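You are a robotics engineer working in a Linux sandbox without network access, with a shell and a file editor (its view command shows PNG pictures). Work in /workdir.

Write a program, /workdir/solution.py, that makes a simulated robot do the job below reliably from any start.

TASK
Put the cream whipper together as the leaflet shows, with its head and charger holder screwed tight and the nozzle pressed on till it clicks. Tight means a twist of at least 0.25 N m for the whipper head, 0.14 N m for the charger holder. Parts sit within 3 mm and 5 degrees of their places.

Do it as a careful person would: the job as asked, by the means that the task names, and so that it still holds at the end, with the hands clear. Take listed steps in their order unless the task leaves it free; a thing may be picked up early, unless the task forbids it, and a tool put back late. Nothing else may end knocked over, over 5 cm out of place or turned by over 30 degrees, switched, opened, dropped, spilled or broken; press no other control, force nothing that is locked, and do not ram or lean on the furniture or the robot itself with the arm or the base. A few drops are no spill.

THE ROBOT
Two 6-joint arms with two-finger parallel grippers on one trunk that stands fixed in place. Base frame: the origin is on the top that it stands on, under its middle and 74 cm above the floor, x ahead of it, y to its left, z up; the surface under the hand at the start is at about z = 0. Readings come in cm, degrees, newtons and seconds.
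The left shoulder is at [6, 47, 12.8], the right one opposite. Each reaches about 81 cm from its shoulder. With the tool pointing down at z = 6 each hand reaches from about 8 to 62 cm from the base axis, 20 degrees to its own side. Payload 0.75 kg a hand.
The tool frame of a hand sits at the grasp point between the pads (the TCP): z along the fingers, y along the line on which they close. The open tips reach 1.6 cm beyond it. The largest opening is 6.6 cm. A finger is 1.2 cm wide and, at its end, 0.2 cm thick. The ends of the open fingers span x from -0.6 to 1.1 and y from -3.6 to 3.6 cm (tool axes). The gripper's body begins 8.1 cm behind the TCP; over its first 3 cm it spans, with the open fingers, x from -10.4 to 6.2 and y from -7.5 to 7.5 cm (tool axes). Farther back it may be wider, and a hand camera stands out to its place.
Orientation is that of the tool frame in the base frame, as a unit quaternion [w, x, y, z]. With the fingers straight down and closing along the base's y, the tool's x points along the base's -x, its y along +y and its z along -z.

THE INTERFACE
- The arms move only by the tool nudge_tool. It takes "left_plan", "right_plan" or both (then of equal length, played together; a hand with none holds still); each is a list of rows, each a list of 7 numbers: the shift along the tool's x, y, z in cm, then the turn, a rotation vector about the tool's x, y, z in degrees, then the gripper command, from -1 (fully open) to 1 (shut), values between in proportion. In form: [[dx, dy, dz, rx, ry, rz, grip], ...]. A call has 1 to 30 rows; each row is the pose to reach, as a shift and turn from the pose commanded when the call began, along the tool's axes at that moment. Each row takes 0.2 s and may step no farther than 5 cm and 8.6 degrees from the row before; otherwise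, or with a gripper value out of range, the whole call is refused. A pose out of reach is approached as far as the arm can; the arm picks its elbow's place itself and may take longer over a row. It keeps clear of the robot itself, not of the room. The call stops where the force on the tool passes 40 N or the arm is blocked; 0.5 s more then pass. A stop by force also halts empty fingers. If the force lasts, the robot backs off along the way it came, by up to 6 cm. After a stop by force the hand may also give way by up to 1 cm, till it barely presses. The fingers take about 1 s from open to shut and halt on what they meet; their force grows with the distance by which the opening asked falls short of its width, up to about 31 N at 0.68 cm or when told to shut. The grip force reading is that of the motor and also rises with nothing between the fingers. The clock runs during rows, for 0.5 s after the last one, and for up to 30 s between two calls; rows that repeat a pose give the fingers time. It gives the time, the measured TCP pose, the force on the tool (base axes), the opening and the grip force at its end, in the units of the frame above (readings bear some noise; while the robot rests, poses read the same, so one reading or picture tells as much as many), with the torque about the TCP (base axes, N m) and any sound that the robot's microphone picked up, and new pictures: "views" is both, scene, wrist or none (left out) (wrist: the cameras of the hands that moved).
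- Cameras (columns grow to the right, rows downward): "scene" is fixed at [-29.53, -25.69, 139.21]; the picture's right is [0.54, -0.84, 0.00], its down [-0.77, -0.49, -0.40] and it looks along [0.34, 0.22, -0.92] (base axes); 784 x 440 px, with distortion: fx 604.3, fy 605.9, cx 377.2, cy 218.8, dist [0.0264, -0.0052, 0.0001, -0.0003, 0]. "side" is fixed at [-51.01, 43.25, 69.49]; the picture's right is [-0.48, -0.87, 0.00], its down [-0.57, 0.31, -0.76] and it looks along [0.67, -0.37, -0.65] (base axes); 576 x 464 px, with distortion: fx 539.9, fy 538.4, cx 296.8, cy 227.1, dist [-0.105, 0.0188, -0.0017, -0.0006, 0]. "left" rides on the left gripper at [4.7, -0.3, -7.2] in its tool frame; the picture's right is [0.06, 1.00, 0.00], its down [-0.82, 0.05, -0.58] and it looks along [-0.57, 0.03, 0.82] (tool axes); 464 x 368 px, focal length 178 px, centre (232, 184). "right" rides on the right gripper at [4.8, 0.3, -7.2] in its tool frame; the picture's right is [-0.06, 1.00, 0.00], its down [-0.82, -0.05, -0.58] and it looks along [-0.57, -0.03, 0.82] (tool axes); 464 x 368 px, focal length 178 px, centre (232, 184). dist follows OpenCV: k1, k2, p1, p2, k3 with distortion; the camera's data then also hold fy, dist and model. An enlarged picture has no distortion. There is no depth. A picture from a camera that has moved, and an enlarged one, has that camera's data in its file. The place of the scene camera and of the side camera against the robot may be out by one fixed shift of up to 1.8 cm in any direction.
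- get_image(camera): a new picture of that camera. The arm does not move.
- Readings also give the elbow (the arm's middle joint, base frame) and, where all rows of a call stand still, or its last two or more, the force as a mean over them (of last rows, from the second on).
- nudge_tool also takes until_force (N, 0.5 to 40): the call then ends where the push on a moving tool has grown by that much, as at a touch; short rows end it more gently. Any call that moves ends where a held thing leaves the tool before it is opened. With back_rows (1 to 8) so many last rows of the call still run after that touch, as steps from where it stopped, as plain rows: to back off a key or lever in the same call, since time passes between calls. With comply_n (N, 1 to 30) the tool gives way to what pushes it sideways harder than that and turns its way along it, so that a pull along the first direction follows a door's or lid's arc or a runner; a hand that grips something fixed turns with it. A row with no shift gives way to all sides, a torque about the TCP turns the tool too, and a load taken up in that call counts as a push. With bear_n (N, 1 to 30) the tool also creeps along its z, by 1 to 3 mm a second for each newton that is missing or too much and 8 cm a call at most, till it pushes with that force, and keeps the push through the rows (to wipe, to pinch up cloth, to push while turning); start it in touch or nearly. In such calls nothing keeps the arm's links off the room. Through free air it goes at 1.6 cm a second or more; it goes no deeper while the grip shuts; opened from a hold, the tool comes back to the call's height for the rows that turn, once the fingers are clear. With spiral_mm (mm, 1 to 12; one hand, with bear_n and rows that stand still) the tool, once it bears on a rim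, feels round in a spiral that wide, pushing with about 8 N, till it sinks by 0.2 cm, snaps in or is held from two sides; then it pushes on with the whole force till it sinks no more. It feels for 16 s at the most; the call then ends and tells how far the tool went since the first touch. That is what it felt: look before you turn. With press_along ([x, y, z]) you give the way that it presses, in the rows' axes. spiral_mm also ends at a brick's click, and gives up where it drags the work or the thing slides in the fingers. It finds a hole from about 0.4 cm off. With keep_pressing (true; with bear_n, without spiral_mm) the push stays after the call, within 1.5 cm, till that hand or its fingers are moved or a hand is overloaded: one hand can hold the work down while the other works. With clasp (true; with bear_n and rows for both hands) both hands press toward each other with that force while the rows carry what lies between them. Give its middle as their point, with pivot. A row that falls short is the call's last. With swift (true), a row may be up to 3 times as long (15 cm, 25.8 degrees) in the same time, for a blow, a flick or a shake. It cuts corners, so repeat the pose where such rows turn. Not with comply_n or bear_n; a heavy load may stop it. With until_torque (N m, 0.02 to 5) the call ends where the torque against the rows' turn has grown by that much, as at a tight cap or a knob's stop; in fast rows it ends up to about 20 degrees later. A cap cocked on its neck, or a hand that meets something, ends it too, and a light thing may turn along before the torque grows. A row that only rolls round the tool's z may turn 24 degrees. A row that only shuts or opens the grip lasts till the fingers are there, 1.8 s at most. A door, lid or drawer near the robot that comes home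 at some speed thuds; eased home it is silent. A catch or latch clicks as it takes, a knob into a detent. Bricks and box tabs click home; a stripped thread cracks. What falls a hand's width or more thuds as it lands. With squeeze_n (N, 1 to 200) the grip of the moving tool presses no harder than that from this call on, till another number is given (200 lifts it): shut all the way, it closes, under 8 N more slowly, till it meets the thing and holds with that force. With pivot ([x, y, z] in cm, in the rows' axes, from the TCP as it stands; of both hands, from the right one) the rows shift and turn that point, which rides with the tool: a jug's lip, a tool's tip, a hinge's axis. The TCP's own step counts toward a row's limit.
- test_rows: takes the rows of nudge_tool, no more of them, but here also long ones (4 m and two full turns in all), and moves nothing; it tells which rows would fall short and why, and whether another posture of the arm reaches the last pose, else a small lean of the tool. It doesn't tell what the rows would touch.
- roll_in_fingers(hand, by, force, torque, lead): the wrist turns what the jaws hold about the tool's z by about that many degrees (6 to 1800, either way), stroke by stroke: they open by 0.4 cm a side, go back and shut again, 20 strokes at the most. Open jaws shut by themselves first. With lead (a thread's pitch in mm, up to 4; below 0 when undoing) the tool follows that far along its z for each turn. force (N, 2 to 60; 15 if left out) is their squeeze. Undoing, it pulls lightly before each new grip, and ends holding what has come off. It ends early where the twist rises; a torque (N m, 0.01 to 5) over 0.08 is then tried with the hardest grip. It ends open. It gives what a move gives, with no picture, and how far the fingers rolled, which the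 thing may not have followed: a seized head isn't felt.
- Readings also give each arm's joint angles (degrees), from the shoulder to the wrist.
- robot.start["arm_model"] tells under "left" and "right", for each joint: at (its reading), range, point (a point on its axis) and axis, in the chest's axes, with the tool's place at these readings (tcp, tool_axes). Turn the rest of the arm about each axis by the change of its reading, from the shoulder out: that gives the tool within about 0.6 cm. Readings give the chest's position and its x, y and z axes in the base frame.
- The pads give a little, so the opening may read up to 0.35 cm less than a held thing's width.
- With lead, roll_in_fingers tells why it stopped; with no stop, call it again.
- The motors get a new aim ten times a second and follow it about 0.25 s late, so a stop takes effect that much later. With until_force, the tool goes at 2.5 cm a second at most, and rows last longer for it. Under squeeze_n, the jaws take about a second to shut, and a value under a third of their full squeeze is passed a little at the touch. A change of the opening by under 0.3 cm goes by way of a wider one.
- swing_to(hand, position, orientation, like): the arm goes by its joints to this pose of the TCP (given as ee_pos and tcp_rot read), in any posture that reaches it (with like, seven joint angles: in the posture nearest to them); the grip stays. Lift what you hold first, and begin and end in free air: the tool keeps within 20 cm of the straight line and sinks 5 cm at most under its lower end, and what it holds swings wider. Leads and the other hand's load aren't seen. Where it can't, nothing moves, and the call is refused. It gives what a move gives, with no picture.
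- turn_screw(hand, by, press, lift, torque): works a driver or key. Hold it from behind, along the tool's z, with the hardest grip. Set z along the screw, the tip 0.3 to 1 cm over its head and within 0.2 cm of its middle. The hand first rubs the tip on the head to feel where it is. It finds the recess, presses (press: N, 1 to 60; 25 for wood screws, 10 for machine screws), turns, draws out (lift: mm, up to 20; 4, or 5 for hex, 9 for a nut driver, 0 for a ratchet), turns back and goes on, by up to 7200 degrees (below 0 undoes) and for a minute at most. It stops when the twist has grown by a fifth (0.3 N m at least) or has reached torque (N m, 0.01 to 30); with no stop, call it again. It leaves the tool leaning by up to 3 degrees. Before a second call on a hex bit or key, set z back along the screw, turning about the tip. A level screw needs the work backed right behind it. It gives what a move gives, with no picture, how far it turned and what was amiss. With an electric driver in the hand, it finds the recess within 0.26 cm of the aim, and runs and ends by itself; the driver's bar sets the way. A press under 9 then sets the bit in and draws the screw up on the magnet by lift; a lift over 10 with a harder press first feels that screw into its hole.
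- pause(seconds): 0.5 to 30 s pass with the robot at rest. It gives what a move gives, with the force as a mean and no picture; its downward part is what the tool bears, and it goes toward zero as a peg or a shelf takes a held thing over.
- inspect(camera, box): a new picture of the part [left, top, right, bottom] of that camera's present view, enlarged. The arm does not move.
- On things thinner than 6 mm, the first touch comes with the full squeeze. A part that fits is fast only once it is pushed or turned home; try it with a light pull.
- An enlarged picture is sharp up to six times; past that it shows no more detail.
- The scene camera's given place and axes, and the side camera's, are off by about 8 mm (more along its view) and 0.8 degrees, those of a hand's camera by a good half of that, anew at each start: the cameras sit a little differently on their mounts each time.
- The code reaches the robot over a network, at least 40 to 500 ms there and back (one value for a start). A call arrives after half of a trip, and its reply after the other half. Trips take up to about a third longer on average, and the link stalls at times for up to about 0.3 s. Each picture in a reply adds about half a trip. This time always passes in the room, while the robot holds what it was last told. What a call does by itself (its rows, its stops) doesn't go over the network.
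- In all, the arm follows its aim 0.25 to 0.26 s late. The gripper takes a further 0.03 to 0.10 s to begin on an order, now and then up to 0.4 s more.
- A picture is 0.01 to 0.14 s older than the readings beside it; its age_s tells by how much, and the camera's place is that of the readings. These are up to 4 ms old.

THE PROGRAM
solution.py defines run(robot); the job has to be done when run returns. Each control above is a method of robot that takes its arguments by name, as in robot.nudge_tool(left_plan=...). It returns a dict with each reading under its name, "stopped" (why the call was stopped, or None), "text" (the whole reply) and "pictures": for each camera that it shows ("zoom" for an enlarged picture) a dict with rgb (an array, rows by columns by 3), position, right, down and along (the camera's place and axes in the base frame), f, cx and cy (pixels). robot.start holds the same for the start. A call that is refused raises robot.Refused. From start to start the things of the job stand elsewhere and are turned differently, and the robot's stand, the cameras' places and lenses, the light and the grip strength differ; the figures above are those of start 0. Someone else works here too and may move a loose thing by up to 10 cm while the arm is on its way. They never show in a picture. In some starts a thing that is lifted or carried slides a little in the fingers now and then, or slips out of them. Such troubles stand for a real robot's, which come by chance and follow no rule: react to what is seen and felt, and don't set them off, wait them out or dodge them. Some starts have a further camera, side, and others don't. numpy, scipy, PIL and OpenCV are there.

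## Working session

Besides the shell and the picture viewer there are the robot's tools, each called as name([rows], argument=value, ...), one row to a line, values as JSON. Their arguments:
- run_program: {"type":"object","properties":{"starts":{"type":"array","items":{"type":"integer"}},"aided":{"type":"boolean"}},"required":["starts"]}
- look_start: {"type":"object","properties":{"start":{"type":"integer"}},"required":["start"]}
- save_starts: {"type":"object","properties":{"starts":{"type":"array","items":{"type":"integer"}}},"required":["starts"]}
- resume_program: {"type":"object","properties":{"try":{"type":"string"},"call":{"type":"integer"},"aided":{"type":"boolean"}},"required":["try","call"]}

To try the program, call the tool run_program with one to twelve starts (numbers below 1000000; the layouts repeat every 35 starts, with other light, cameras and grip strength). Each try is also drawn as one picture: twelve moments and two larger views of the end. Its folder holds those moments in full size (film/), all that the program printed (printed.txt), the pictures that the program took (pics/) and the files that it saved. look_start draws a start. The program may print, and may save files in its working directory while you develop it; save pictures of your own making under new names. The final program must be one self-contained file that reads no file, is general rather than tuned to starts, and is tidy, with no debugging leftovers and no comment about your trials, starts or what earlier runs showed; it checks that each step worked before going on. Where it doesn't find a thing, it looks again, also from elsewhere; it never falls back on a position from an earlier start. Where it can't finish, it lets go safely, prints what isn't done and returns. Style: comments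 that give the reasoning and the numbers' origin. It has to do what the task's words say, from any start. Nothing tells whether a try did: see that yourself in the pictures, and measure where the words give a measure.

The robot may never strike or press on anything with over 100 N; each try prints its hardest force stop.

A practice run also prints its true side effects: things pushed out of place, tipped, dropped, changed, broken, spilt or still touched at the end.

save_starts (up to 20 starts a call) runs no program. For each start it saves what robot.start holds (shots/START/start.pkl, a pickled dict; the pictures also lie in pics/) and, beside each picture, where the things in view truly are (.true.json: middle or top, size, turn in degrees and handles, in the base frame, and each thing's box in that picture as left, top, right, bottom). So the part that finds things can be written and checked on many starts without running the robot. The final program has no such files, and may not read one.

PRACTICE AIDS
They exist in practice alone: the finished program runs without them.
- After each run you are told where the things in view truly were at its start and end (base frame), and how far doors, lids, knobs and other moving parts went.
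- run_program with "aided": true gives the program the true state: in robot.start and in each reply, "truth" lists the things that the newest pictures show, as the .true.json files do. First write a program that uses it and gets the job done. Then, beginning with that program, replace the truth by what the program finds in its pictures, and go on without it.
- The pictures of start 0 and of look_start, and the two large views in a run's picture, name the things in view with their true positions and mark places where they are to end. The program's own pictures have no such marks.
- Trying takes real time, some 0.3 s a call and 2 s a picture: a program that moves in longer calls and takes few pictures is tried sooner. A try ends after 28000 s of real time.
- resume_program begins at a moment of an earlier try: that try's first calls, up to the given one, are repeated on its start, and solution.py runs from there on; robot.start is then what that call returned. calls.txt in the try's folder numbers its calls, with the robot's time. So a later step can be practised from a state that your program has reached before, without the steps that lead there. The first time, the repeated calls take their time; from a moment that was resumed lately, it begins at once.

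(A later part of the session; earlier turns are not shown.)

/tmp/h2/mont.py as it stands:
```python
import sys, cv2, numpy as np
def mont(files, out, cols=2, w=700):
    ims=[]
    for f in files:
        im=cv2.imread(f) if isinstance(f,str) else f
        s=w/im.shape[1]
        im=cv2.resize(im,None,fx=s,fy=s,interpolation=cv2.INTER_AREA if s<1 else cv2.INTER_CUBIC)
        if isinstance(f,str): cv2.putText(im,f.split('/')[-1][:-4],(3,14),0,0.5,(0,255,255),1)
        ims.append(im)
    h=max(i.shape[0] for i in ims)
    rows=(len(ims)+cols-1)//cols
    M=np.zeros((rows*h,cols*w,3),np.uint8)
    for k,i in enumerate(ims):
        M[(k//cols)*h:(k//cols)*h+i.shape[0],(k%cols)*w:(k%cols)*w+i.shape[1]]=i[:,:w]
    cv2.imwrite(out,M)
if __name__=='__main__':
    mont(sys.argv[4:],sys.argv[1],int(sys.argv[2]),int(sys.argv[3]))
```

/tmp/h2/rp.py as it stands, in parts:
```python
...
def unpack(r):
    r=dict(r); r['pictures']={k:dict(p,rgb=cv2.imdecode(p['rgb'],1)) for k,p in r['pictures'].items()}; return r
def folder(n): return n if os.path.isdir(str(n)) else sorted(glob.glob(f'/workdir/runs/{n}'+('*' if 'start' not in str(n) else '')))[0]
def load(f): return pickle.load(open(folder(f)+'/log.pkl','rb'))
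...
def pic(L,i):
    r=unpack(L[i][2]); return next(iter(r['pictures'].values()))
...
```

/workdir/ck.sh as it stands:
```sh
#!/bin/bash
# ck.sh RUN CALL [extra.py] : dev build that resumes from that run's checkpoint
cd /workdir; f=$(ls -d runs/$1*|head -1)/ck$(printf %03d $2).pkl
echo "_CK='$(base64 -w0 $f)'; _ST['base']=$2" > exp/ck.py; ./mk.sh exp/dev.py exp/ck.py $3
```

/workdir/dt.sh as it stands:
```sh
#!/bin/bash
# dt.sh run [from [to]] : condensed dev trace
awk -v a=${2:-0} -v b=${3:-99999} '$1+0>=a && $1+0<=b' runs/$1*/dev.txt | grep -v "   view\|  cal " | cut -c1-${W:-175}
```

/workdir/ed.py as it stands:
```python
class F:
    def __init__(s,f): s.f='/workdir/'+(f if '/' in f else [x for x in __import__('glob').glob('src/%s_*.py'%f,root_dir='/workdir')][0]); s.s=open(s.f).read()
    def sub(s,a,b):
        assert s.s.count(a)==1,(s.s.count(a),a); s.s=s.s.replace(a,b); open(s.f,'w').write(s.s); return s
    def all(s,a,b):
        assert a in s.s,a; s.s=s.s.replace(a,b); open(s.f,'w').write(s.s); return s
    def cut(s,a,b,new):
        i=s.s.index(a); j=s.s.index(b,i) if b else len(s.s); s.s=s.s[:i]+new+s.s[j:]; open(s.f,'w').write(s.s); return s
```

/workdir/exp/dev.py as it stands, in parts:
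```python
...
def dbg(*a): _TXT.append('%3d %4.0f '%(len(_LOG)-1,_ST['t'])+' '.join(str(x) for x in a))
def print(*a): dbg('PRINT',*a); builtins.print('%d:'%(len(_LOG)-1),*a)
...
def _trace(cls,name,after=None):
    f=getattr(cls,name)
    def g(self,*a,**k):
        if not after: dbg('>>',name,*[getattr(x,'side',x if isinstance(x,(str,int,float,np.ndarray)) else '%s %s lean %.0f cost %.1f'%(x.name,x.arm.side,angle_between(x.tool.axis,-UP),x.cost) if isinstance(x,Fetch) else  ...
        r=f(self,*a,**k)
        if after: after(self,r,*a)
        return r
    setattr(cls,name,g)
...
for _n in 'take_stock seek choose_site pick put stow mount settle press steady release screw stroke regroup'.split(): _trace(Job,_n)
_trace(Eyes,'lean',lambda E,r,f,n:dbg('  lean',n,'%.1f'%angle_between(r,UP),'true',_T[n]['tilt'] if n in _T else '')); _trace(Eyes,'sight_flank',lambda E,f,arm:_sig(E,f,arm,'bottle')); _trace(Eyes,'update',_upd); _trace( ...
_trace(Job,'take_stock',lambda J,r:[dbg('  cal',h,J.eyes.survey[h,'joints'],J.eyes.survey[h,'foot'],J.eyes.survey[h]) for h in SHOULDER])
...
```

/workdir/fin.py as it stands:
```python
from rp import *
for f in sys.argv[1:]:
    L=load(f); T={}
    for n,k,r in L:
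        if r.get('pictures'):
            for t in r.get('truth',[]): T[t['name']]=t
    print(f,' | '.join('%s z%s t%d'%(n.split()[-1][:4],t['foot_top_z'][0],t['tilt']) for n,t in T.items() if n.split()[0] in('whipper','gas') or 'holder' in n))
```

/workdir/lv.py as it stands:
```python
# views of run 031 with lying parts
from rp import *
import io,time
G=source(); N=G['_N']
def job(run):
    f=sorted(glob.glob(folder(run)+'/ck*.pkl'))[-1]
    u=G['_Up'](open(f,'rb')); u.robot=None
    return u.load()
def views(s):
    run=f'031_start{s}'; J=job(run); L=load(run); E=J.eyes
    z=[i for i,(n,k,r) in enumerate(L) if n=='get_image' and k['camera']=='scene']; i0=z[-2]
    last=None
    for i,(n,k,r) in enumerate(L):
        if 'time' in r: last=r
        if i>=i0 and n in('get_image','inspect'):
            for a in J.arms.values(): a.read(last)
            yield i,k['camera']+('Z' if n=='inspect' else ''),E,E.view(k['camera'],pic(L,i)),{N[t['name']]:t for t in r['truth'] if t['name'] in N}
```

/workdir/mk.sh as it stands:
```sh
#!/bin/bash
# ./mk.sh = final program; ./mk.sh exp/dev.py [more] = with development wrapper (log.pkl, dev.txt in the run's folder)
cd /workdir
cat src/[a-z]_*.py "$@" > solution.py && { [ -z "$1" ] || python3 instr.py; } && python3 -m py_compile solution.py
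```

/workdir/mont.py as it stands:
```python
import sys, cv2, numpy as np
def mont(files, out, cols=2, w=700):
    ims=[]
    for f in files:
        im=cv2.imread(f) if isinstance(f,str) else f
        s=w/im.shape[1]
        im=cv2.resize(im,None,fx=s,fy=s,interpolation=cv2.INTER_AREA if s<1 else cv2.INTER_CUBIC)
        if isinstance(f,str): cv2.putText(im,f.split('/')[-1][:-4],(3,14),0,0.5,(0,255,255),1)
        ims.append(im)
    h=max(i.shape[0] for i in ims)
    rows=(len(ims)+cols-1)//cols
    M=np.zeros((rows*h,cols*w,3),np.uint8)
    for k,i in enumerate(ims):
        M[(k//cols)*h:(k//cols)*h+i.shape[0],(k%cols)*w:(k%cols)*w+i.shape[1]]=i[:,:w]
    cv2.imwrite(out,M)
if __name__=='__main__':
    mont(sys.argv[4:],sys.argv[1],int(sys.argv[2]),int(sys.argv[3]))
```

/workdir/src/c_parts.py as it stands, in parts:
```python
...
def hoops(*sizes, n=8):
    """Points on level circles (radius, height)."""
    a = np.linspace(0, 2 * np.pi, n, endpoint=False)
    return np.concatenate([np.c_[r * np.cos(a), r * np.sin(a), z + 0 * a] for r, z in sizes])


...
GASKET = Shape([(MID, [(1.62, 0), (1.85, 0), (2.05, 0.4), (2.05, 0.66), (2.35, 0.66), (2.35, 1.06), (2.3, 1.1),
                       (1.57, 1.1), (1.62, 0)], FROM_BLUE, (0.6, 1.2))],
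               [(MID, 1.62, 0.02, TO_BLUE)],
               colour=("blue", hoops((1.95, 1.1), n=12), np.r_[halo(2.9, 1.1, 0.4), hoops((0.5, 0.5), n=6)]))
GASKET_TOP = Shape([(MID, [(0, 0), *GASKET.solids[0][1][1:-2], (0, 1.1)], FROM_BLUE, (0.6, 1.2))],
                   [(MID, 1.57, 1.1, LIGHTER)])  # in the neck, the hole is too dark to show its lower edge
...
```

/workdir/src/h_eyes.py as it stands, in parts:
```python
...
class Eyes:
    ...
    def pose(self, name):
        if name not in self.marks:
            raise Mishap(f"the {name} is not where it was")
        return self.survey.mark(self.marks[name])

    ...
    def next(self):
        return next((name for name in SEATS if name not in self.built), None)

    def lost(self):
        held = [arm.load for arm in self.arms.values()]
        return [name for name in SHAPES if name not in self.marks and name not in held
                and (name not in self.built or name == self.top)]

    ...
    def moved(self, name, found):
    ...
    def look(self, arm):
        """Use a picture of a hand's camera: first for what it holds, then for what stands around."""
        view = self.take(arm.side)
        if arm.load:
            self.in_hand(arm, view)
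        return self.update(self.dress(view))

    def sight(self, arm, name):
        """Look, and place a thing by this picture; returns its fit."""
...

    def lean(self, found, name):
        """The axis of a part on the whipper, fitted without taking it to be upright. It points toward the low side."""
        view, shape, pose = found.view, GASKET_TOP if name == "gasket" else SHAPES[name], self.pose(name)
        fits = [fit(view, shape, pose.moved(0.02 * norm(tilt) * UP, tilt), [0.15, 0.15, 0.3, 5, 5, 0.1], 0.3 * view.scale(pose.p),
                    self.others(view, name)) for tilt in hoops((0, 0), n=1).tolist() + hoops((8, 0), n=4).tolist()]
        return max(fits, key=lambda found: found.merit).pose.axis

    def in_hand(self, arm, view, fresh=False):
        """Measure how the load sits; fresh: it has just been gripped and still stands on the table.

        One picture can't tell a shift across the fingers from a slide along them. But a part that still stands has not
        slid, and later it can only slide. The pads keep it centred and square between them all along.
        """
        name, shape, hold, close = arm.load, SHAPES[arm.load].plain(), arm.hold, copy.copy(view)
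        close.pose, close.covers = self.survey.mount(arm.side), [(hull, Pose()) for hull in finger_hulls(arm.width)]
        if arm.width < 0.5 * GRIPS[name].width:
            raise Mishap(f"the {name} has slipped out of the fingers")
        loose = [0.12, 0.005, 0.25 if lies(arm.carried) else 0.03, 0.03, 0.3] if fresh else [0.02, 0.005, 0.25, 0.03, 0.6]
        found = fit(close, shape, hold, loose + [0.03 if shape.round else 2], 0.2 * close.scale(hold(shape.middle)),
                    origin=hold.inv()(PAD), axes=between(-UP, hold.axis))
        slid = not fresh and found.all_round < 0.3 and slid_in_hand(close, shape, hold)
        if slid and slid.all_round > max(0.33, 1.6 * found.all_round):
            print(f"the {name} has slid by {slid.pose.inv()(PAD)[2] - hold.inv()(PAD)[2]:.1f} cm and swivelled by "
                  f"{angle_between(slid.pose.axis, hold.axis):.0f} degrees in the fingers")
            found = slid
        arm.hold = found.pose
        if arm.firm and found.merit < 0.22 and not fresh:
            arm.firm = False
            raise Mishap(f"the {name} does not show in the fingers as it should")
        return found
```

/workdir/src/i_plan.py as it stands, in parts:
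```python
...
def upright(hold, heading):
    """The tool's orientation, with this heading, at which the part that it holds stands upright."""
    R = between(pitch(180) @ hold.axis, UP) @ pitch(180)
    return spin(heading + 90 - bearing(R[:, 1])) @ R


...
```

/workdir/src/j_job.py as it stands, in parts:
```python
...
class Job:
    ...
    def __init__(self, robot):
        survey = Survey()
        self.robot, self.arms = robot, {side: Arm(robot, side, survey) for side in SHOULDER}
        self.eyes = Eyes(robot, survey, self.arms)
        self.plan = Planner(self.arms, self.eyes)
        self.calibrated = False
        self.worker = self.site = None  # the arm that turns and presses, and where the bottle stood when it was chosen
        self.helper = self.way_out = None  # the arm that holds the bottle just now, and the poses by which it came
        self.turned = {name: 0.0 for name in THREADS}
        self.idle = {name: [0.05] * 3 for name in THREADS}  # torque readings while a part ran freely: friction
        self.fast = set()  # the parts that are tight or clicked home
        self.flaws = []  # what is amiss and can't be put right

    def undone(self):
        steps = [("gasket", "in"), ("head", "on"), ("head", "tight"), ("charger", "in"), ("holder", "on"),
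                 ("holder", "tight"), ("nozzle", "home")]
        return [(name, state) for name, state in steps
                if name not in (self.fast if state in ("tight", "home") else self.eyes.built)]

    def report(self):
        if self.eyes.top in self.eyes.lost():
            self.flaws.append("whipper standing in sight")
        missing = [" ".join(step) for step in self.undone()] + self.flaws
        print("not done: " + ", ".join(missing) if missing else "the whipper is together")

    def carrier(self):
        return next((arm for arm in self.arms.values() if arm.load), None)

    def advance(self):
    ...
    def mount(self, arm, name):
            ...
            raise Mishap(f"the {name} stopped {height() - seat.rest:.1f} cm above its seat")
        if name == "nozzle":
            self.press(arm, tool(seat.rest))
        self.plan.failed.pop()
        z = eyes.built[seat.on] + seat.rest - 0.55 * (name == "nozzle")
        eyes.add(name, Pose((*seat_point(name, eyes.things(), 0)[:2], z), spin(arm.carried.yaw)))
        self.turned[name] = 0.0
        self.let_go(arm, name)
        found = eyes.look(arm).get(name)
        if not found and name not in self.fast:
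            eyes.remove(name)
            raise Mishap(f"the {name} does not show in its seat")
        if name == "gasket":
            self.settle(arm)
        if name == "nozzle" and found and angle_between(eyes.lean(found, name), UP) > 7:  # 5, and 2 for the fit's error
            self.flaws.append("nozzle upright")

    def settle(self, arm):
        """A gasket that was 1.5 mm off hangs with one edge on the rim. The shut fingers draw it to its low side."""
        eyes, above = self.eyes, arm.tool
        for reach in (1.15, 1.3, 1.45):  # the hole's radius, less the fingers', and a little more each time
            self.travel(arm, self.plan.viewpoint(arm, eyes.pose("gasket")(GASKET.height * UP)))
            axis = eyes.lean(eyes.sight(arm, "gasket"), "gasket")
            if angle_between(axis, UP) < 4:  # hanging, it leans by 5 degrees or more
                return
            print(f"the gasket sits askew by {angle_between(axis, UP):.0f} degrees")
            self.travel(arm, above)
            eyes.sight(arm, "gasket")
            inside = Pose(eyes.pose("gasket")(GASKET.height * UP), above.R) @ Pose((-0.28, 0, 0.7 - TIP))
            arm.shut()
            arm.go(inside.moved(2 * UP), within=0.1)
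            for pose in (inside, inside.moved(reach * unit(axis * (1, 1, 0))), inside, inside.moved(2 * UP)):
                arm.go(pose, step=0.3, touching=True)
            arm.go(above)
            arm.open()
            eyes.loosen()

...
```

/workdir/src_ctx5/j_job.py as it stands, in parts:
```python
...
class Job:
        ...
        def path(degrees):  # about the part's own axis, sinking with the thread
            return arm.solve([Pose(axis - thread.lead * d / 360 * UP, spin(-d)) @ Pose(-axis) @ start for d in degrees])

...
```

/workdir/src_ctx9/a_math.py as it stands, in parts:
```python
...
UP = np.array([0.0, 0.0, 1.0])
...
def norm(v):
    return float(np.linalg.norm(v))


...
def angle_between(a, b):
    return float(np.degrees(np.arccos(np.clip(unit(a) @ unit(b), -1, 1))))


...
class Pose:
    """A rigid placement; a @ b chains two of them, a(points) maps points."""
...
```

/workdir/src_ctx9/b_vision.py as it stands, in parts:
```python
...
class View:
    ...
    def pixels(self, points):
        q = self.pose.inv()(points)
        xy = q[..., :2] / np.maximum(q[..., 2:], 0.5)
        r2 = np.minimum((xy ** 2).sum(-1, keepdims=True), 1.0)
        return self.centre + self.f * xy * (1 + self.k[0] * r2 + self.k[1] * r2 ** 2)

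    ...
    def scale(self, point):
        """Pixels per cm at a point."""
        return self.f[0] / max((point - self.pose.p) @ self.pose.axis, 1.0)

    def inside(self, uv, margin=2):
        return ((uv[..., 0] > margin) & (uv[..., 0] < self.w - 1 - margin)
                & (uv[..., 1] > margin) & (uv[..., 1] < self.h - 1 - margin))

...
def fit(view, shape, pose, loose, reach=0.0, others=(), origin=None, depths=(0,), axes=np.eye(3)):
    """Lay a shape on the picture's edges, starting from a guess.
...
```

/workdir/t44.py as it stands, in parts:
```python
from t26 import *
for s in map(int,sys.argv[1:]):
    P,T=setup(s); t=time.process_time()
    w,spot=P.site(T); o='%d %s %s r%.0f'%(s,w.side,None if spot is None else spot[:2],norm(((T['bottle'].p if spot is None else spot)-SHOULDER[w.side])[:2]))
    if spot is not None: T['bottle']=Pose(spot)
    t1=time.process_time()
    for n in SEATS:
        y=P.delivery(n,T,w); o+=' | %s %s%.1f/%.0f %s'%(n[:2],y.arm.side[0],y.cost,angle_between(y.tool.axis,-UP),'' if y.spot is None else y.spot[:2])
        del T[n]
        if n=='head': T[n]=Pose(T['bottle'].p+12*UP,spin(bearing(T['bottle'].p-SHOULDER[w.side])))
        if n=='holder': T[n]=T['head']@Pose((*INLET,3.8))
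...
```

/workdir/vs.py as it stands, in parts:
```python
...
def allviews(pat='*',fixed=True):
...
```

```bash
cd /workdir && python3 - <<'E'
from ed import F
F('j').sub('inside = Pose(eyes.pose("gasket")(GASKET.height * UP), above.R)','inside = Pose(eyes.pose("bottle").p + 13.9 * UP, above.R)')
E
(timeout 560 python3 t44.py $(seq 0 9) > v/pa.txt 2>&1 & timeout 560 python3 t44.py $(seq 10 19) > v/pb.txt 2>&1; wait); cat v/pa.txt v/pb.txt; ls runs/033_start37/ck* runs/033_start47/ck* | tr '\n' ' ' | sed 's#runs/033_##g'
```

```text
0 left [ 6. 26.] r21 | ga l1.1/0  | he r1.4/0 [14.  6.] | ch l0.4/0  | ho l0.1/0  | no l7.0/30 [14.  8.] 27s 15s
1 left None r34 | ga l0.0/0  | he l0.2/0  | ch r3.3/30  | ho l0.0/0  | no r3.1/0 [18.  0.] 17s 4s
2 right None r37 | ga r0.5/0  | he l1.3/0 [16.  2.] | ch r1.6/0  | ho r0.0/0  | no l3.0/0 [14.  0.] 21s 10s
3 right [16. -2.] r46 | ga l0.6/0  | he r0.6/0  | ch l0.6/15  | ho r0.9/15  | no r1.7/15  15s 1s
4 left None r48 | ga r0.3/0  | he l0.5/0  | ch l1.7/15  | ho l1.9/15  | no l2.1/15  20s 2s
5 left [30. 18.] r38 | ga l0.4/0  | he l0.6/15  | ch l0.0/0  | ho l1.5/15  | no l2.5/15  19s 2s
6 right [ 30. -26.] r32 | ga r0.0/0  | he r0.1/0  | ch r0.5/0  | ho r0.1/0  | no r1.7/15  16s 1s
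7 left [20.  8.] r41 | ga r1.9/15  | he l0.4/0  | ch r2.2/15  | ho l0.8/15  | no l2.3/15  18s 2s
8 right None r31 | ga r0.1/0  | he l1.9/15 [18.  0.] | ch r1.5/15  | ho r0.2/0  | no r1.8/15  22s 4s
9 left [14.  8.] r40 | ga l0.1/0  | he l0.2/0  | ch l1.0/0  | ho l0.6/0  | no l2.1/15  20s 2s
10 right [ 26. -24.] r30 | ga r0.0/0  | he r1.2/0  | ch r1.4/0  | ho r0.0/0  | no r2.5/15  12s 2s
11 right [ 10. -26.] r21 | ga r0.0/0  | he r0.6/0  | ch r0.3/0  | ho r0.0/0  | no r1.7/15  23s 1s
12 left [12. 24.] r24 | ga l0.6/0  | he l0.5/0  | ch l0.0/0  | ho l0.0/0  | no l2.3/15  25s 1s
13 left [20.  4.] r45 | ga r0.7/15  | he l0.2/0  | ch r0.9/15  | ho l2.2/0  | no l1.9/15  19s 2s
14 right None r40 | ga r0.1/0  | he r0.3/0  | ch r0.0/0  | ho r1.4/0  | no r3.7/30  13s 8s
15 left [30. 20.] r36 | ga l0.0/0  | he l0.9/15  | ch l0.1/0  | ho l2.5/15  | no l1.7/15  20s 2s
16 left [26. 18.] r35 | ga l0.8/15  | he r2.0/0 [26. -2.] | ch l0.0/0  | ho l0.9/15  | no l2.0/15  21s 4s
17 left [12. 10.] r37 | ga l2.5/15  | he l0.9/15  | ch l1.8/15  | ho l2.5/30  | no l2.2/15  7s 3s
18 right [12. -4.] r43 | ga r0.5/0  | he l0.8/0  | ch r0.2/0  | ho r0.6/0  | no l3.0/0 [26.  2.] 16s 3s
19 right None r36 | ga r0.3/0  | he r0.0/0  | ch r0.0/0  | ho r0.6/0  | no l4.6/15 [14.  0.] 25s 11s
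start37/ck000.pkl start37/ck016.pkl start37/ck040.pkl start37/ck044.pkl start37/ck046.pkl start37/ck048.pkl start37/ck050.pkl start37/ck052.pkl start37/ck054.pkl start37/ck056.pkl start37/ck058.pkl start37/ck060.pkl start37/ck062.pkl start37/ck064.pkl start37/ck066.pkl start37/ck068.pkl start37/ck070.pkl start47/ck000.pkl start47/ck017.pkl start47/ck042.pkl start47/ck053.pkl start47/ck056.pkl start47/ck074.pkl start47/ck082.pkl start47/ck099.pkl start47/ck106.pkl start47/ck121.pkl start47/ck128.pkl start47/ck144.pkl start47/ck152.pkl start47/ck171.pkl start47/ck179.pkl start47/ck196.pkl start47/ck203.pkl start47/ck221.pkl start47/ck229.pkl start47/ck246.pkl start47/ck254.pkl start47/ck272.pkl 
```

```bash
cd /workdir && python3 - <<'E'
from ed import F
F('i').sub('max(0, 50 - elbows.min()) / 25','max(0, 42 - elbows.min()) / 30')
E
./ck.sh 033_start37 40
```

```text
(no output)
```

resume_program(try="033_start37", call=40, aided=true)

```text
start 37: the program ran to its end; ended at 1248 s after 608 calls; force stops 0; side effects: none; picture: runs/034_start37/film.png
truly, at the start (base frame, cm): whipper bottle middle [22.7, -14.5, 6.7], turned 108.0 degrees; whipper gasket middle [20.0, -5.0, 0.6], turned 110.0 degrees; gas charger middle [13.0, -11.3, 3.3], turned 44.0 degrees; whipper head middle [21.5, 17.7, 2.2], turned -29.0 degrees; charger holder middle [10.5, -6.8, 3.6], turned 100.0 degrees; whipper nozzle middle [4.8, 24.4, 2.2], turned -32.0 degrees; charger block middle [1.0, -20.0, 1.6], turned 96.0 degrees
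truly, at the end (base frame, cm): whipper bottle middle [22.2, -15.4, 6.7], turned 108.0 degrees; whipper gasket middle [22.2, -15.4, 13.4], turned 96.0 degrees; gas charger middle [23.3, -16.1, 18.1], turned 56.0 degrees; whipper head middle [22.6, -14.9, 14.1], turned -34.0 degrees; charger holder middle [23.3, -16.1, 18.7], turned 59.0 degrees; whipper nozzle middle [20.8, -14.4, 17.1], turned 43.0 degrees
3: the charger has gone from its place
4: the charger lies on its side
4: the gasket lies upside down
608: the whipper is together
cpu 86 calls 609 time 1247
```

```bash
cd /workdir && W=150 ./dt.sh 034_start37 0 150 | grep -v "  sight\|ADVANCE" | head -70; W=150 ./dt.sh 034_start37 150 700 | grep ">> pick\|>> put\|lean\|short\|TRUE"
```

```text
  0  106 >> seek gasket bottle
  3  114 PRINT the charger has gone from its place
  4  114 PRINT the charger lies on its side
  4  114 PRINT the gasket lies upside down
  4  114 >> pick holder right lean 0 cost 0.1
 20  150   hand holder 0.61/0.62 pinch [0.32 0.01 1.35] axis [ 0.01 -0.   -1.  ] w 2.74 err [ 0.52 -0.2  -0.04] tilt 0.5/0
 22  152   hand holder 0.68/0.67 pinch [0.33 0.02 1.34] axis [ 0.02 -0.   -1.  ] w 2.74 err [ 0.45 -0.19 -0.05] tilt 0.7/1
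 23  154 >> put right [10.  4.  0.]
 24  160   TRUE holder in right moved [0.25 0.06 0.04] tilt 1
 25  160   hand holder 0.69/0.69 pinch [0.34 0.02 1.32] axis [ 0.03 -0.   -1.  ] w 2.74 err [ 0.48 -0.11 -0.02] tilt 0.4/1
 31  168 >> pick gasket right lean 36 cost 8.2
 44  195   hand gasket 0.49/0.49 pinch [ 0.35 -0.    1.75] axis [-0.59 -0.    0.81] w 4.51 err [ 0.47 -0.14 -0.11] tilt 179.8/180
 46  197   hand gasket 0.52/0.52 pinch [ 0.36 -0.    1.75] axis [-0.6 -0.   0.8] w 4.51 err [ 0.48 -0.17 -0.02] tilt 178.9/180
 47  200 >> put right [18. -2.  0.]
 48  207   TRUE gasket in right moved [-0.11 -0.02  0.52] tilt 115
 49  211   TRUE gasket in right moved [ 0.24 -0.01  0.29] tilt 85
 50  211   hand gasket 0.32/0.29 pinch [ 0.27 -0.    1.91] axis [-0.59 -0.    0.81] w 4.51 err [ 0.28 -0.22 -0.01] tilt 84.8/85
 54  219   TRUE gasket at [19.8 -2.   0.6] moved [19.62 -1.82 -1.39] tilt 0
 55  221 >> seek gasket bottle
 59  234 >> pick gasket right lean 0 cost 0.0
 74  257   hand gasket 0.85/0.85 pinch [ 0.52 -0.01  1.2 ] axis [-0.01  0.   -1.  ] w 4.58 err [ 0.53 -0.13 -0.1 ] tilt 0.2/0
 76  259   hand gasket 0.82/0.83 pinch [ 0.51 -0.01  1.24] axis [ 0. -0. -1.] w 4.58 err [ 0.51 -0.16 -0.16] tilt 0.1/0
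 77  262 >> mount right gasket
 79  265   hand gasket 0.63/0.65 pinch [ 0.49 -0.01  1.32] axis [ 0.01  0.   -1.  ] w 4.58 err [ 0.53 -0.08 -0.24] tilt 1.0/0
 81  268   hand gasket 0.64/0.66 pinch [ 0.47 -0.01  1.35] axis [ 0.03  0.   -1.  ] w 4.58 err [ 0.52 -0.06 -0.26] tilt 1.3/1
 87  276   short 0.19
 90  280 >> settle right
 92  283   lean gasket 1.2 true 0
 92  283 >> pick head left lean 0 cost 1.6
108  315   hand head 0.41/0.40 pinch [ 0.34 -0.01  1.28] axis [ 0.01 -0.   -1.  ] w 5.69 err [ 0.62 -0.15  0.07] tilt 0.4/0
110  317   hand head 0.44/0.43 pinch [ 0.34 -0.02  1.23] axis [ 0.02 -0.   -1.  ] w 5.69 err [ 0.61 -0.1   0.1 ] tilt 0.6/0
111  320   TRUE head in left moved [0.09 0.2  0.01] tilt 0
111  320 >> put left [20.  0.  0.]
112  326   TRUE head in left moved [ 0.16  0.14 -0.13] tilt 1
113  326   hand head 0.48/0.46 pinch [ 0.33 -0.03  1.22] axis [ 0.02 -0.   -1.  ] w 5.69 err [ 0.5  -0.22 -0.03] tilt 0.2/1
120  336 >> pick head right lean 0 cost 0.2
137  370   hand head 0.57/0.51 pinch [ 0.26 -0.    1.37] axis [ 0. -0. -1.] w 5.66 err [ 0.56 -0.1  -0.05] tilt 0.2/0
139  372   hand head 0.55/0.49 pinch [ 0.26 -0.    1.36] axis [ 0.01 -0.   -1.  ] w 5.66 err [ 0.49 -0.18 -0.  ] tilt 0.7/1
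140  374 >> mount right head
141  379   TRUE head in right moved [0.39 0.15 0.01] tilt 0
142  379   hand head 0.57/0.49 pinch [ 0.24 -0.01  1.35] axis [ 0.01  0.   -1.  ] w 5.66 err [ 0.57 -0.13 -0.01] tilt 0.8/0
145  383   hand head 0.57/0.48 pinch [ 0.24 -0.01  1.35] axis [ 0.02  0.   -1.  ] w 5.66 err [ 0.6  -0.12 -0.04] tilt 0.3/0
153  394   short 0.02
181  449   TRUE gasket at [ 22.4 -14.9  13.4] moved [-0.2 -0.5  0. ] tilt 0
186  459   TRUE head at [ 22.3 -15.5  14.9] moved [-0.5 -1.4 -0.1] tilt 0
248  583   TRUE bottle at [ 22.3 -14.9   6.7] moved [-0.4 -0.4  0. ] tilt 0
249  588   TRUE head at [ 22.5 -14.3  14.1] moved [ 0.2  1.2 -0.8] tilt 0
284  635 >> pick charger right lean 45 cost 8.6
303  677   TRUE charger in right moved [ 0.41 -0.1   0.48] tilt 43
304  684   TRUE charger in right moved [-0.22 -0.09  0.51] tilt 2
318  702   short 0.34
328  729 >> pick holder right lean 0 cost 0.1
354  770   TRUE holder in right moved [ 0.24  0.03 -0.07] tilt 1
377  798   short 0.02
443  940   TRUE gasket at [ 22.1 -15.3  13.4] moved [-0.3 -0.4  0. ] tilt 0
443  940   TRUE charger at [ 23.2 -16.   18.2] moved [-0.2 -0.4  0.1] tilt 0
443  940   TRUE holder at [ 23.2 -16.1  18.9] moved [-0.2 -0.3 -0.4] tilt 0
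503 1043 >> pick nozzle left lean 0 cost 2.9
522 1077 >> put left [14.  0.  0.]
523 1084   TRUE nozzle in left moved [0.2 0.1 0. ] tilt 1
531 1095 >> pick nozzle right lean 0 cost 1.4
554 1144   TRUE nozzle in right moved [ 0.81 -0.31  0.12] tilt 1
555 1150   TRUE nozzle in right moved [ 0.1  -0.35  0.26] tilt 2
576 1192   TRUE nozzle in right moved [-1.4   0.63  0.12] tilt 1
577 1197   TRUE nozzle in right moved [-0.22 -0.35 -0.01] tilt 1
586 1206   TRUE bottle at [ 22.2 -15.4   6.7] moved [-0.1 -0.5  0. ] tilt 0
589 1210   short -0.03
599 1222   lean nozzle 6.5 true 1
```

```bash
cd /workdir && python3 - <<'E'
from ed import F
j=F('j')
j.cut('        if name == "nozzle" and found and angle_between','\n    def settle','')
j.sub("        self.flaws = []  # what is amiss and can't be put right\n","")
j.cut('    def report(self):','    def carrier','''    def report(self):
        if self.undone():
            print("not done: " + ", ".join(" ".join(step) for step in self.undone()))
        elif self.eyes.top in self.eyes.lost():
            print("the whipper was put together, but is no longer seen standing")
        else:
            print("the whipper is together")

''')
j.sub('''        found = eyes.look(arm).get(name)
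        if not found and name not in self.fast:''','''        if name not in eyes.look(arm) and name not in self.fast:''')
j.sub('''axis = eyes.lean(eyes.sight(arm, "gasket"), "gasket")''','''axis = eyes.gasket_axis(arm)''')
h=F('h')
h.cut('    def lean(self','    def in_hand','''    def gasket_axis(self, arm):
        """The gasket's axis in the neck, fitted without taking it to be upright. It points toward the low side."""
        view, pose = self.sight(arm, "gasket").view, self.pose("gasket")
        fits = [fit(view, GASKET_TOP, pose.moved(0.02 * norm(tilt) * UP, tilt), [0.15, 0.15, 0.3, 5, 5, 0.1], 0.3 * view.scale(pose.p))
                for tilt in (np.zeros(3), *hoops((8, 0), n=4))]
        return max(fits, key=lambda found: found.merit).pose.axis

''')
d=F('exp/dev.py')
d.sub("_trace(Eyes,'lean',lambda E,r,f,n:dbg('  lean',n,'%.1f'%angle_between(r,UP),'true',_T[n]['tilt'] if n in _T else ''))","_trace(Eyes,'gasket_axis',lambda E,r,a:dbg('  lean %.1f'%angle_between(r,UP),'true',_T['gasket']['tilt'] if 'gasket' in _T else ''))")
E
sed -n '/self.let_go(arm, name)$/,/def settle/p' src/j_job.py | tail -12; ./mk.sh exp/dev.py; ps aux --sort=-%cpu | head -4 | cut -c1-150
```

```text
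        self.plan.failed.pop()
        z = eyes.built[seat.on] + seat.rest - 0.55 * (name == "nozzle")
        eyes.add(name, Pose((*seat_point(name, eyes.things(), 0)[:2], z), spin(arm.carried.yaw)))
        self.turned[name] = 0.0
        self.let_go(arm, name)
        if name not in eyes.look(arm) and name not in self.fast:
            eyes.remove(name)
            raise Mishap(f"the {name} does not show in its seat")
        if name == "gasket":
            self.settle(arm)

    def settle(self, arm):
USER       PID %CPU %MEM    VSZ   RSS TTY      STAT START   TIME COMMAND
root      5556  0.4  0.0      0     0 ?        I    21:46   0:18 [kdamond.0]
root         1  0.3  0.3  67264 14164 ?        S<Ll 13:00   2:18 /process_api --firecracker-init --addr 0.0.0.0:2024 --max-ws-buffer-size 32768 --bloc
```

run_program(starts=[47,43,45,52,53,41], aided=true)

```text
start 47: the program ran to its end; ended at 962 s after 482 calls; force stops 0; side effects: none; picture: runs/035_start47/film.png
truly, at the start (base frame, cm): whipper bottle middle [8.5, 27.0, 6.7], turned -99.0 degrees; whipper gasket middle [-2.8, 11.4, 0.6], turned -103.0 degrees; gas charger middle [17.8, -0.4, 3.3], turned -52.0 degrees; whipper head middle [13.9, 8.2, 2.2], turned -85.0 degrees; charger holder middle [22.1, 8.8, 3.6], turned -100.0 degrees; whipper nozzle middle [1.9, 21.3, 2.2], turned -78.0 degrees
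truly, at the end (base frame, cm): whipper bottle middle [11.6, 24.7, 6.7], turned -83.0 degrees; whipper gasket middle [11.5, 24.6, 13.4], turned 62.0 degrees; gas charger middle [12.9, 25.0, 18.1], turned -52.0 degrees; whipper head middle [11.4, 25.3, 14.1], turned 14.0 degrees; charger holder middle [12.9, 25.0, 18.7], turned -109.0 degrees; whipper nozzle middle [9.9, 24.2, 17.1], turned -109.0 degrees
43: the left arm builds the whipper at [12. 24.]
482: the whipper is together
cpu 89 calls 483 time 962

start 43: the program ran to its end; ended at 930 s after 493 calls; force stops 0; side effects: none; picture: runs/035_start43/film.png
truly, at the start (base frame, cm): whipper bottle middle [1.4, -16.0, 6.7], turned 131.0 degrees; whipper gasket middle [14.3, -2.0, 0.6], turned -76.0 degrees; gas charger middle [15.2, 13.0, 3.3], turned 21.0 degrees; whipper head middle [8.5, 11.7, 2.2], turned 177.0 degrees; charger holder middle [24.5, -30.8, 3.6], turned 133.0 degrees; whipper nozzle middle [13.0, -21.7, 2.2], turned -160.0 degrees; leaflet middle [39.1, -4.1, 13.3], turned -106.0 degrees; espresso cup middle [51.0, 31.0, 2.8], turned -90.0 degrees; charger block middle [19.0, 20.0, 1.6], turned -84.0 degrees
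truly, at the end (base frame, cm): whipper bottle middle [1.5, -16.9, 6.7], turned 133.0 degrees; whipper gasket middle [1.5, -16.9, 13.4], turned -30.0 degrees; gas charger middle [0.2, -16.4, 18.1], turned 38.0 degrees; whipper head middle [1.2, -17.5, 14.1], turned 158.0 degrees; charger holder middle [0.2, -16.4, 18.7], turned 171.0 degrees; whipper nozzle middle [3.1, -17.5, 17.2], turned 81.0 degrees
17: the right arm builds the whipper at [  2. -16.]
25: the gasket has moved by 5.8 cm
25: the gasket has to be taken another way
493: the whipper is together
cpu 77 calls 494 time 929

start 45: the program ran to its end; ended at 953 s after 468 calls; force stops 0; side effects: none; picture: runs/035_start45/film.png
truly, at the start (base frame, cm): whipper bottle middle [2.1, -10.2, 6.7], turned 73.0 degrees; whipper gasket middle [18.9, -2.2, 0.6], turned 68.0 degrees; gas charger middle [7.8, -0.9, 3.3], turned -117.0 degrees; whipper head middle [4.9, -29.2, 2.2], turned 36.0 degrees; charger holder middle [9.6, -19.5, 3.6], turned 18.0 degrees; whipper nozzle middle [14.4, -28.2, 2.2], turned 78.0 degrees; leaflet middle [39.8, -15.1, 13.3], turned -79.0 degrees; espresso cup middle [46.0, 26.0, 2.8], turned -90.0 degrees
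truly, at the end (base frame, cm): whipper bottle middle [23.9, -22.2, 6.7], turned 44.0 degrees; whipper gasket middle [23.8, -22.2, 13.4], turned 39.0 degrees; gas charger middle [24.8, -23.1, 18.1], turned -42.0 degrees; whipper head middle [24.3, -21.7, 14.1], turned -44.0 degrees; charger holder middle [24.8, -23.1, 18.7], turned -5.0 degrees; whipper nozzle middle [22.6, -20.9, 17.1], turned 77.0 degrees; leaflet middle [39.8, -15.1, 13.3], turned -79.0 degrees
3: the block has moved by 5.9 cm
42: the right arm builds the whipper at [ 24. -22.]
395: the nozzle does not show where it should
468: the whipper is together
cpu 96 calls 469 time 953

start 52: the program ran to its end; ended at 2365 s after 770 calls; force stops 0; side effects: none; picture: runs/035_start52/film.png
truly, at the start (base frame, cm): whipper bottle middle [8.8, 7.6, 6.7], turned 170.0 degrees; whipper gasket middle [17.8, 16.5, 0.6], turned 29.0 degrees; gas charger middle [9.6, 18.7, 3.3], turned 136.0 degrees; whipper head middle [13.3, -7.2, 2.2], turned -132.0 degrees; charger holder middle [15.3, -15.7, 3.6], turned 76.0 degrees; whipper nozzle middle [-3.6, 12.1, 2.2], turned -123.0 degrees; charger block middle [19.0, 30.0, 1.6], turned -84.0 degrees; espresso cup middle [51.0, 41.0, 2.8], turned -90.0 degrees; leaflet middle [35.3, -2.5, 13.3], turned -84.0 degrees
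truly, at the end (base frame, cm): whipper bottle middle [12.3, 9.9, 6.7], turned -175.0 degrees; whipper gasket middle [12.3, 10.0, 13.4], turned -89.0 degrees; gas charger middle [9.6, 18.7, 3.3], turned 136.0 degrees; whipper head middle [8.3, -15.2, 2.4], turned 125.0 degrees; charger holder middle [15.3, -15.7, 3.6], turned 76.0 degrees; whipper nozzle middle [-3.6, 12.1, 2.2], turned -123.0 degrees; espresso cup middle [51.0, 41.0, 2.8], turned -90.0 degrees; charger block middle [19.0, 30.0, 1.6], turned -84.0 degrees
48: the left arm builds the whipper at [12. 10.]
77: the gasket sits askew by 7 degrees
116: the left arm stopped (stopped in row 7 (left hand): the held thing left the tool; the commanded pose is now the measured one)
117: a pose is out of the left arm's reach
118: a pose is out of the left arm's reach
163: the head is nowhere to be seen
209: the head is nowhere to be seen
255: the head is nowhere to be seen
301: the head is nowhere to be seen
347: the head is nowhere to be seen
393: the head is nowhere to be seen
439: the head is nowhere to be seen
485: the head is nowhere to be seen
531: the head is nowhere to be seen
577: the head is nowhere to be seen
623: the head is nowhere to be seen
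669: the head is nowhere to be seen
715: the head is nowhere to be seen
760: the head is nowhere to be seen
770: not done: head on, head tight, charger in, holder on, holder tight, nozzle home
cpu 631 calls 771 time 2353

start 53: the program ran to its end; ended at 939 s after 513 calls; force stops 0; side effects: none; picture: runs/035_start53/film.png
truly, at the start (base frame, cm): whipper bottle middle [17.8, -35.8, 6.7], turned 121.0 degrees; whipper gasket middle [14.6, -16.3, 0.6], turned -93.0 degrees; gas charger middle [20.7, -13.4, 3.3], turned -100.0 degrees; whipper head middle [11.5, 17.0, 2.2], turned 131.0 degrees; charger holder middle [26.9, -11.1, 3.6], turned -149.0 degrees; whipper nozzle middle [4.2, 21.9, 2.2], turned -19.0 degrees; charger block middle [6.0, -30.0, 1.6], turned 96.0 degrees
truly, at the end (base frame, cm): whipper bottle middle [11.6, -4.1, 6.7], turned 161.0 degrees; whipper gasket middle [11.5, -4.1, 13.4], turned -51.0 degrees; gas charger middle [10.4, -3.4, 18.1], turned -43.0 degrees; whipper head middle [11.3, -4.6, 14.1], turned 153.0 degrees; charger holder middle [10.4, -3.5, 18.7], turned -38.0 degrees; whipper nozzle middle [13.1, -4.9, 17.1], turned -94.0 degrees; charger block middle [6.0, -30.0, 1.6], turned 96.0 degrees
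40: the right arm builds the whipper at [12. -4.]
513: the whipper is together
cpu 74 calls 514 time 938

start 41: the program ran to its end; ended at 1083 s after 509 calls; force stops 0; side effects: none; picture: runs/035_start41/film.png
truly, at the start (base frame, cm): whipper bottle middle [14.6, -20.1, 6.7], turned -94.0 degrees; whipper gasket middle [23.6, -13.4, 0.6], turned 18.0 degrees; gas charger middle [9.3, 6.2, 3.3], turned -153.0 degrees; whipper head middle [-2.4, -19.5, 2.2], turned 170.0 degrees; charger holder middle [4.7, -10.9, 3.6], turned -18.0 degrees; whipper nozzle middle [24.1, -1.0, 2.2], turned -99.0 degrees; leaflet middle [45.6, -13.0, 13.3], turned -87.0 degrees; espresso cup middle [51.0, 21.0, 2.8], turned -90.0 degrees
truly, at the end (base frame, cm): whipper bottle middle [24.0, -26.4, 6.7], turned -124.0 degrees; whipper gasket middle [24.1, -26.5, 13.4], turned -10.0 degrees; gas charger middle [23.8, -25.1, 18.1], turned 161.0 degrees; whipper head middle [23.4, -26.6, 14.1], turned 103.0 degrees; charger holder middle [23.7, -25.1, 18.7], turned -41.0 degrees; whipper nozzle middle [24.4, -28.1, 17.2], turned 113.0 degrees; leaflet middle [45.6, -13.0, 13.3], turned -87.0 degrees
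40: the right arm builds the whipper at [ 24. -26.]
47: the gasket has gone from its place
47: the gasket does not show where it should
509: the whipper is together
cpu 71 calls 510 time 1082
```

```bash
cd /workdir && W=160 ./dt.sh 035_start52 74 125; W=160 ./dt.sh 035_start45 380 410; grep -h "  lean" runs/035*/dev.txt | tr '\n' ';'; for s in 47 43 45 53 41; do python3 fin.py 035_start$s; done
```

```text
 75  150 >> settle left
 77  155   sight gasket 0.63 [-0.12 -0.21] TILT7 fit-mark [-0.07  0.21  0.35] tilt 1.8 true z [12.7, 14.5]
 77  155   lean 6.9 true 7
 77  155 PRINT the gasket sits askew by 7 degrees
 79  161   sight gasket 0.70 [-0.16 -0.07] TILT7 fit-mark [ 0.01 -0.    0.01] tilt 0.2 true z [12.7, 14.5]
 84  168   TRUE gasket at [12.3 10.2 13.4] moved [ 0.   0.4 -0.2] tilt 1
 90  179   sight gasket 0.82 [-0.19 -0.05] fit-mark [ 0.07 -0.19 -0.3 ] tilt 0.8 true z [12.8, 13.9]
 90  179   lean 1.6 true 0
 90  179 ADVANCE ('head', 'on')
 90  179 >> pick head left lean 0 cost 0.6
 96  191   sight head 0.69 [-0.16 -0.16]y1 fit-mark [ 0.06 -0.05 -0.35] tilt 0.1 true z [0.0, 4.4]
100  195   sight head 0.68 [-0.13 -0.18]y0 fit-mark [ 0.01 -0.03 -0.02] tilt 0.4 true z [0.0, 4.4]
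113  207   hand head 0.38/0.33 pinch [ 0.36 -0.01  1.42] axis [ 0. -0. -1.] w 5.71 err [-0.11 -0.16  0.02] tilt 0.3/0
115  208   hand head 0.36/0.31 pinch [ 0.37 -0.01  1.4 ] axis [ 0. -0. -1.] w 5.71 err [-0.13 -0.15  0.01] tilt 0.2/0
116  211 REPLY ['stopped in row 7 (left hand): the held thing left the tool; the commanded pose is now the measured one']
116  211   TRUE head in left moved [-1.98 -8.78 15.15] tilt 90
116  211 PRINT the left arm stopped (stopped in row 7 (left hand): the held thing left the tool; the commanded pose is now the measured one)
116  211 >> regroup
117  212 PRINT a pose is out of the left arm's reach
117  212 >> regroup
118  214 PRINT a pose is out of the left arm's reach
118  214 ADVANCE ('head', 'on')
118  214 >> seek head gasket
386  774   stroke 1074 0.05 [ 0.    0.02 -0.02  0.1   0.1   0.12  0.16  0.18  0.18  0.23] 2.79 2.75
389  777 ADVANCE ('nozzle', 'home')
389  777 >> pick nozzle right lean 0 cost 2.3
393  787   sight nozzle 0.47 [-0.19 -0.01] fit-mark [ 0.03 -0.    0.03] tilt 0.5 true z [0.0, 4.4]
395  789 PRINT the nozzle does not show where it should
395  789 >> regroup
397  793 ADVANCE ('nozzle', 'home')
397  793 >> seek nozzle head
397  793 >> release
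406  822 ADVANCE ('nozzle', 'home')
406  822 >> pick nozzle right lean 15 cost 2.7
 89  213   lean 1.1 true 0; 64  149   lean 1.6 true 0; 70  177   lean 1.2 true 0; 79  192   lean 0.5 true 0; 77  155   lean 6.9 true 7; 90  179   lean 1.6 true 0; 71  161   lean 1.6 true 0;035_start47 bott z0.0 t0 | gask z12.8 t0 | char z14.9 t0 | head z11.9 t0 | hold z15.1 t0 | nozz z14.9 t1
035_start43 bott z0.0 t0 | gask z12.8 t0 | char z14.9 t0 | head z11.9 t0 | hold z15.1 t0 | nozz z15.0 t1
035_start45 bott z0.0 t0 | gask z12.8 t0 | char z14.9 t0 | head z11.9 t0 | hold z15.1 t0 | nozz z14.9 t0
035_start53 bott z0.0 t0 | gask z12.8 t0 | char z14.9 t0 | head z11.9 t0 | hold z15.1 t0 | nozz z14.9 t0
035_start41 bott z0.0 t0 | gask z12.8 t0 | char z14.9 t0 | head z11.9 t0 | hold z15.1 t0 | nozz z14.9 t2
```

View /workdir/runs/035_start52/film.png

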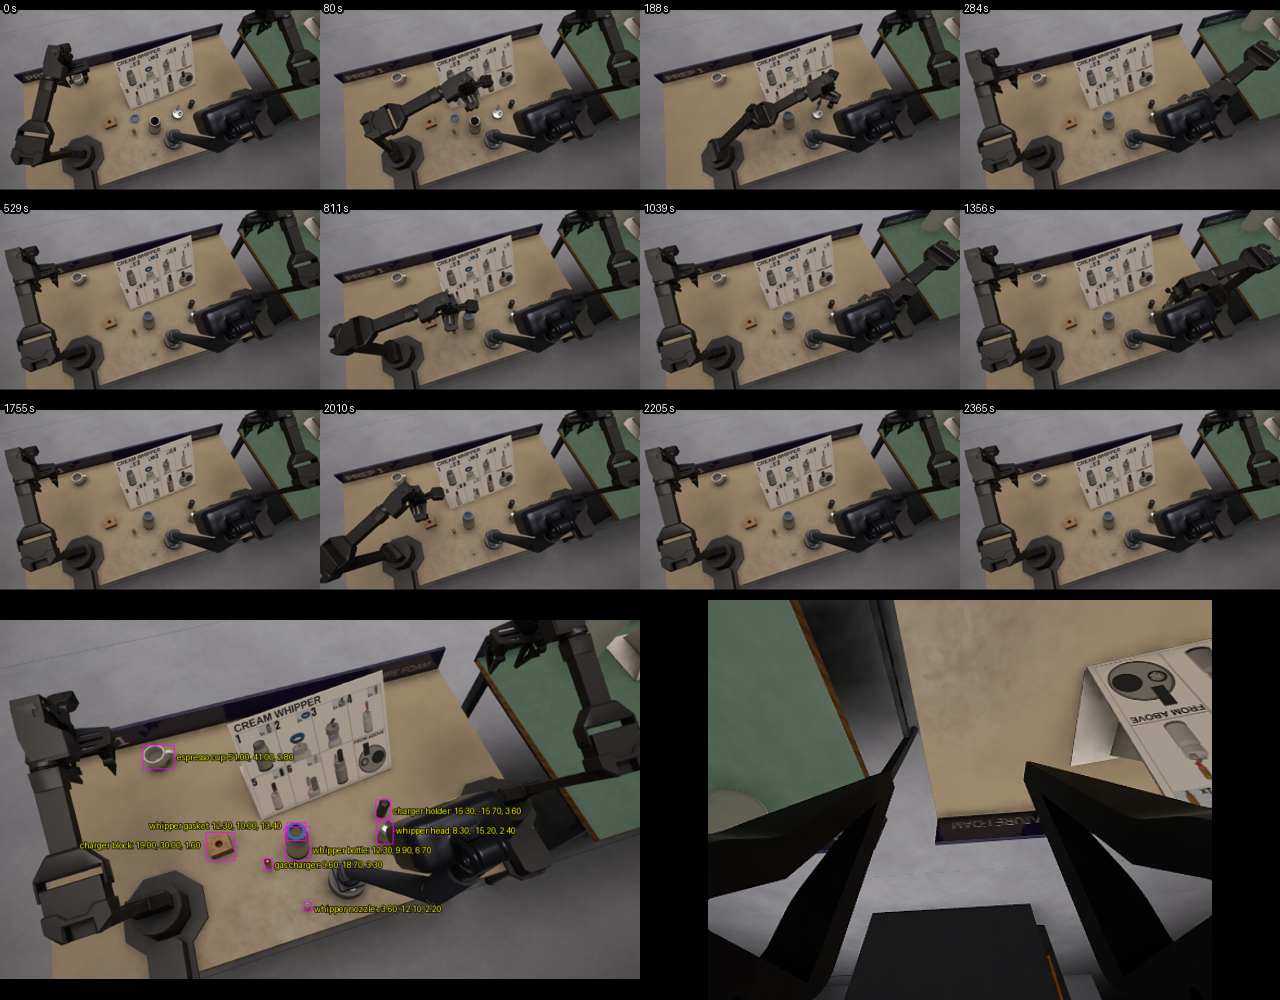

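```bash
cd /workdir && cat > t64.py <<'E'
from rp import *
ims=[]
for f,a,b in (('035_start52',118,170),('031_start38',148,200)):
    L=load(f)
    for i in range(a,min(b,len(L))):
        r=L[i][2]
        if not r['pictures']: continue
        t=[t for t in r.get('truth',[]) if 'head' in t['name']]
        if not t: continue
        t=t[0]; p=pic(L,i); cam=next(iter(r['pictures']))
        if i<121: print(t)
        bx=t.get('box') or t.get('boxes'); bx=bx[cam] if isinstance(bx,dict) and cam in bx else bx
        if not isinstance(bx,list): print(bx); continue
        c=np.array([(bx[0]+bx[2])/2,(bx[1]+bx[3])/2]).astype(int); k=int(max(bx[2]-bx[0],bx[3]-bx[1])*.65)+2
        if k<22: continue
        im=cv2.resize(np.pad(p['rgb'][...,::-1],((k,k),(k,k),(0,0)))[c[1]:c[1]+2*k,c[0]:c[0]+2*k],(300,300),interpolation=cv2.INTER_CUBIC)
        im=np.clip(im*1.2,0,255).astype('u1'); cv2.putText(im,'%d %s'%(i,cam),(3,16),0,.6,(0,255,255),2); ims.append(im)
print(len(ims)); mont(ims[:20],'v/m.png',5,300)
E
python3 t64.py | cut -c1-400 | head
```

```text
None
None
None
None
None
None
None
None
None
NoneTraceback (most recent call last):
  File "/workdir/t64.py", line 18, in <module>
    print(len(ims)); mont(ims[:20],'v/m.png',5,300)
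                     ~~~~^^^^^^^^^^^^^^^^^^^^^^^^^^
  File "/workdir/mont.py", line 10, in mont
    h=max(i.shape[0] for i in ims)
ValueError: max() iterable argument is empty
```

```bash
cd /workdir && python3 - <<'E'
from rp import *
L=load('035_start52'); print([t for t in L[125][2]['truth'] if 'head' in t['name']])
E
cat > t64.py <<'E'
from rp import *
import lv
ims=[]
def add(i,cam,v,t):
    c=np.array(t['centre']); u=v.pixels(c).astype(int)
    if not v.inside(u,5) or v.scale(c)<4.6 or (c-v.pose.p)@v.pose.axis<2: return
    k=int(5*v.scale(c)); im=cv2.resize(np.pad(v.rgb[...,::-1],((k,k),(k,k),(0,0)))[u[1]:u[1]+2*k,u[0]:u[0]+2*k],(300,300),interpolation=cv2.INTER_CUBIC)
    im=np.clip(im*1.2,0,255).astype('u1'); cv2.putText(im,'%d %s %.0f'%(i,cam,v.scale(c)),(3,16),0,.6,(0,255,255),2); ims.append(im)
os.system('UPTO=165 python3 sights.py 035_start52 >/dev/null') if not os.path.exists('sights/035_start52.pkl') else 0
import vs
for run,i,s,v,M,T in vs.allviews('035_start52',False):
    if i>118 and 'head' in s['true']: add(i,v.name,v,s['true']['head'])
for i,cam,E,v,T in lv.views(38):
    if 'head' in T: add(i,cam,v,T['head'])
print(len(ims)); mont(ims[:20],'v/m.png',5,300)
E
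python3 t64.py | cut -c1-400 | head
```

```text
[{'name': 'whipper head', 'centre': [8.3, -15.2, 2.4], 'size': [5.8, 7.1, 4.4], 'yaw': 125.0, 'tilt': 90, 'foot_top_z': [-2.2, 7.0]}]
23
```

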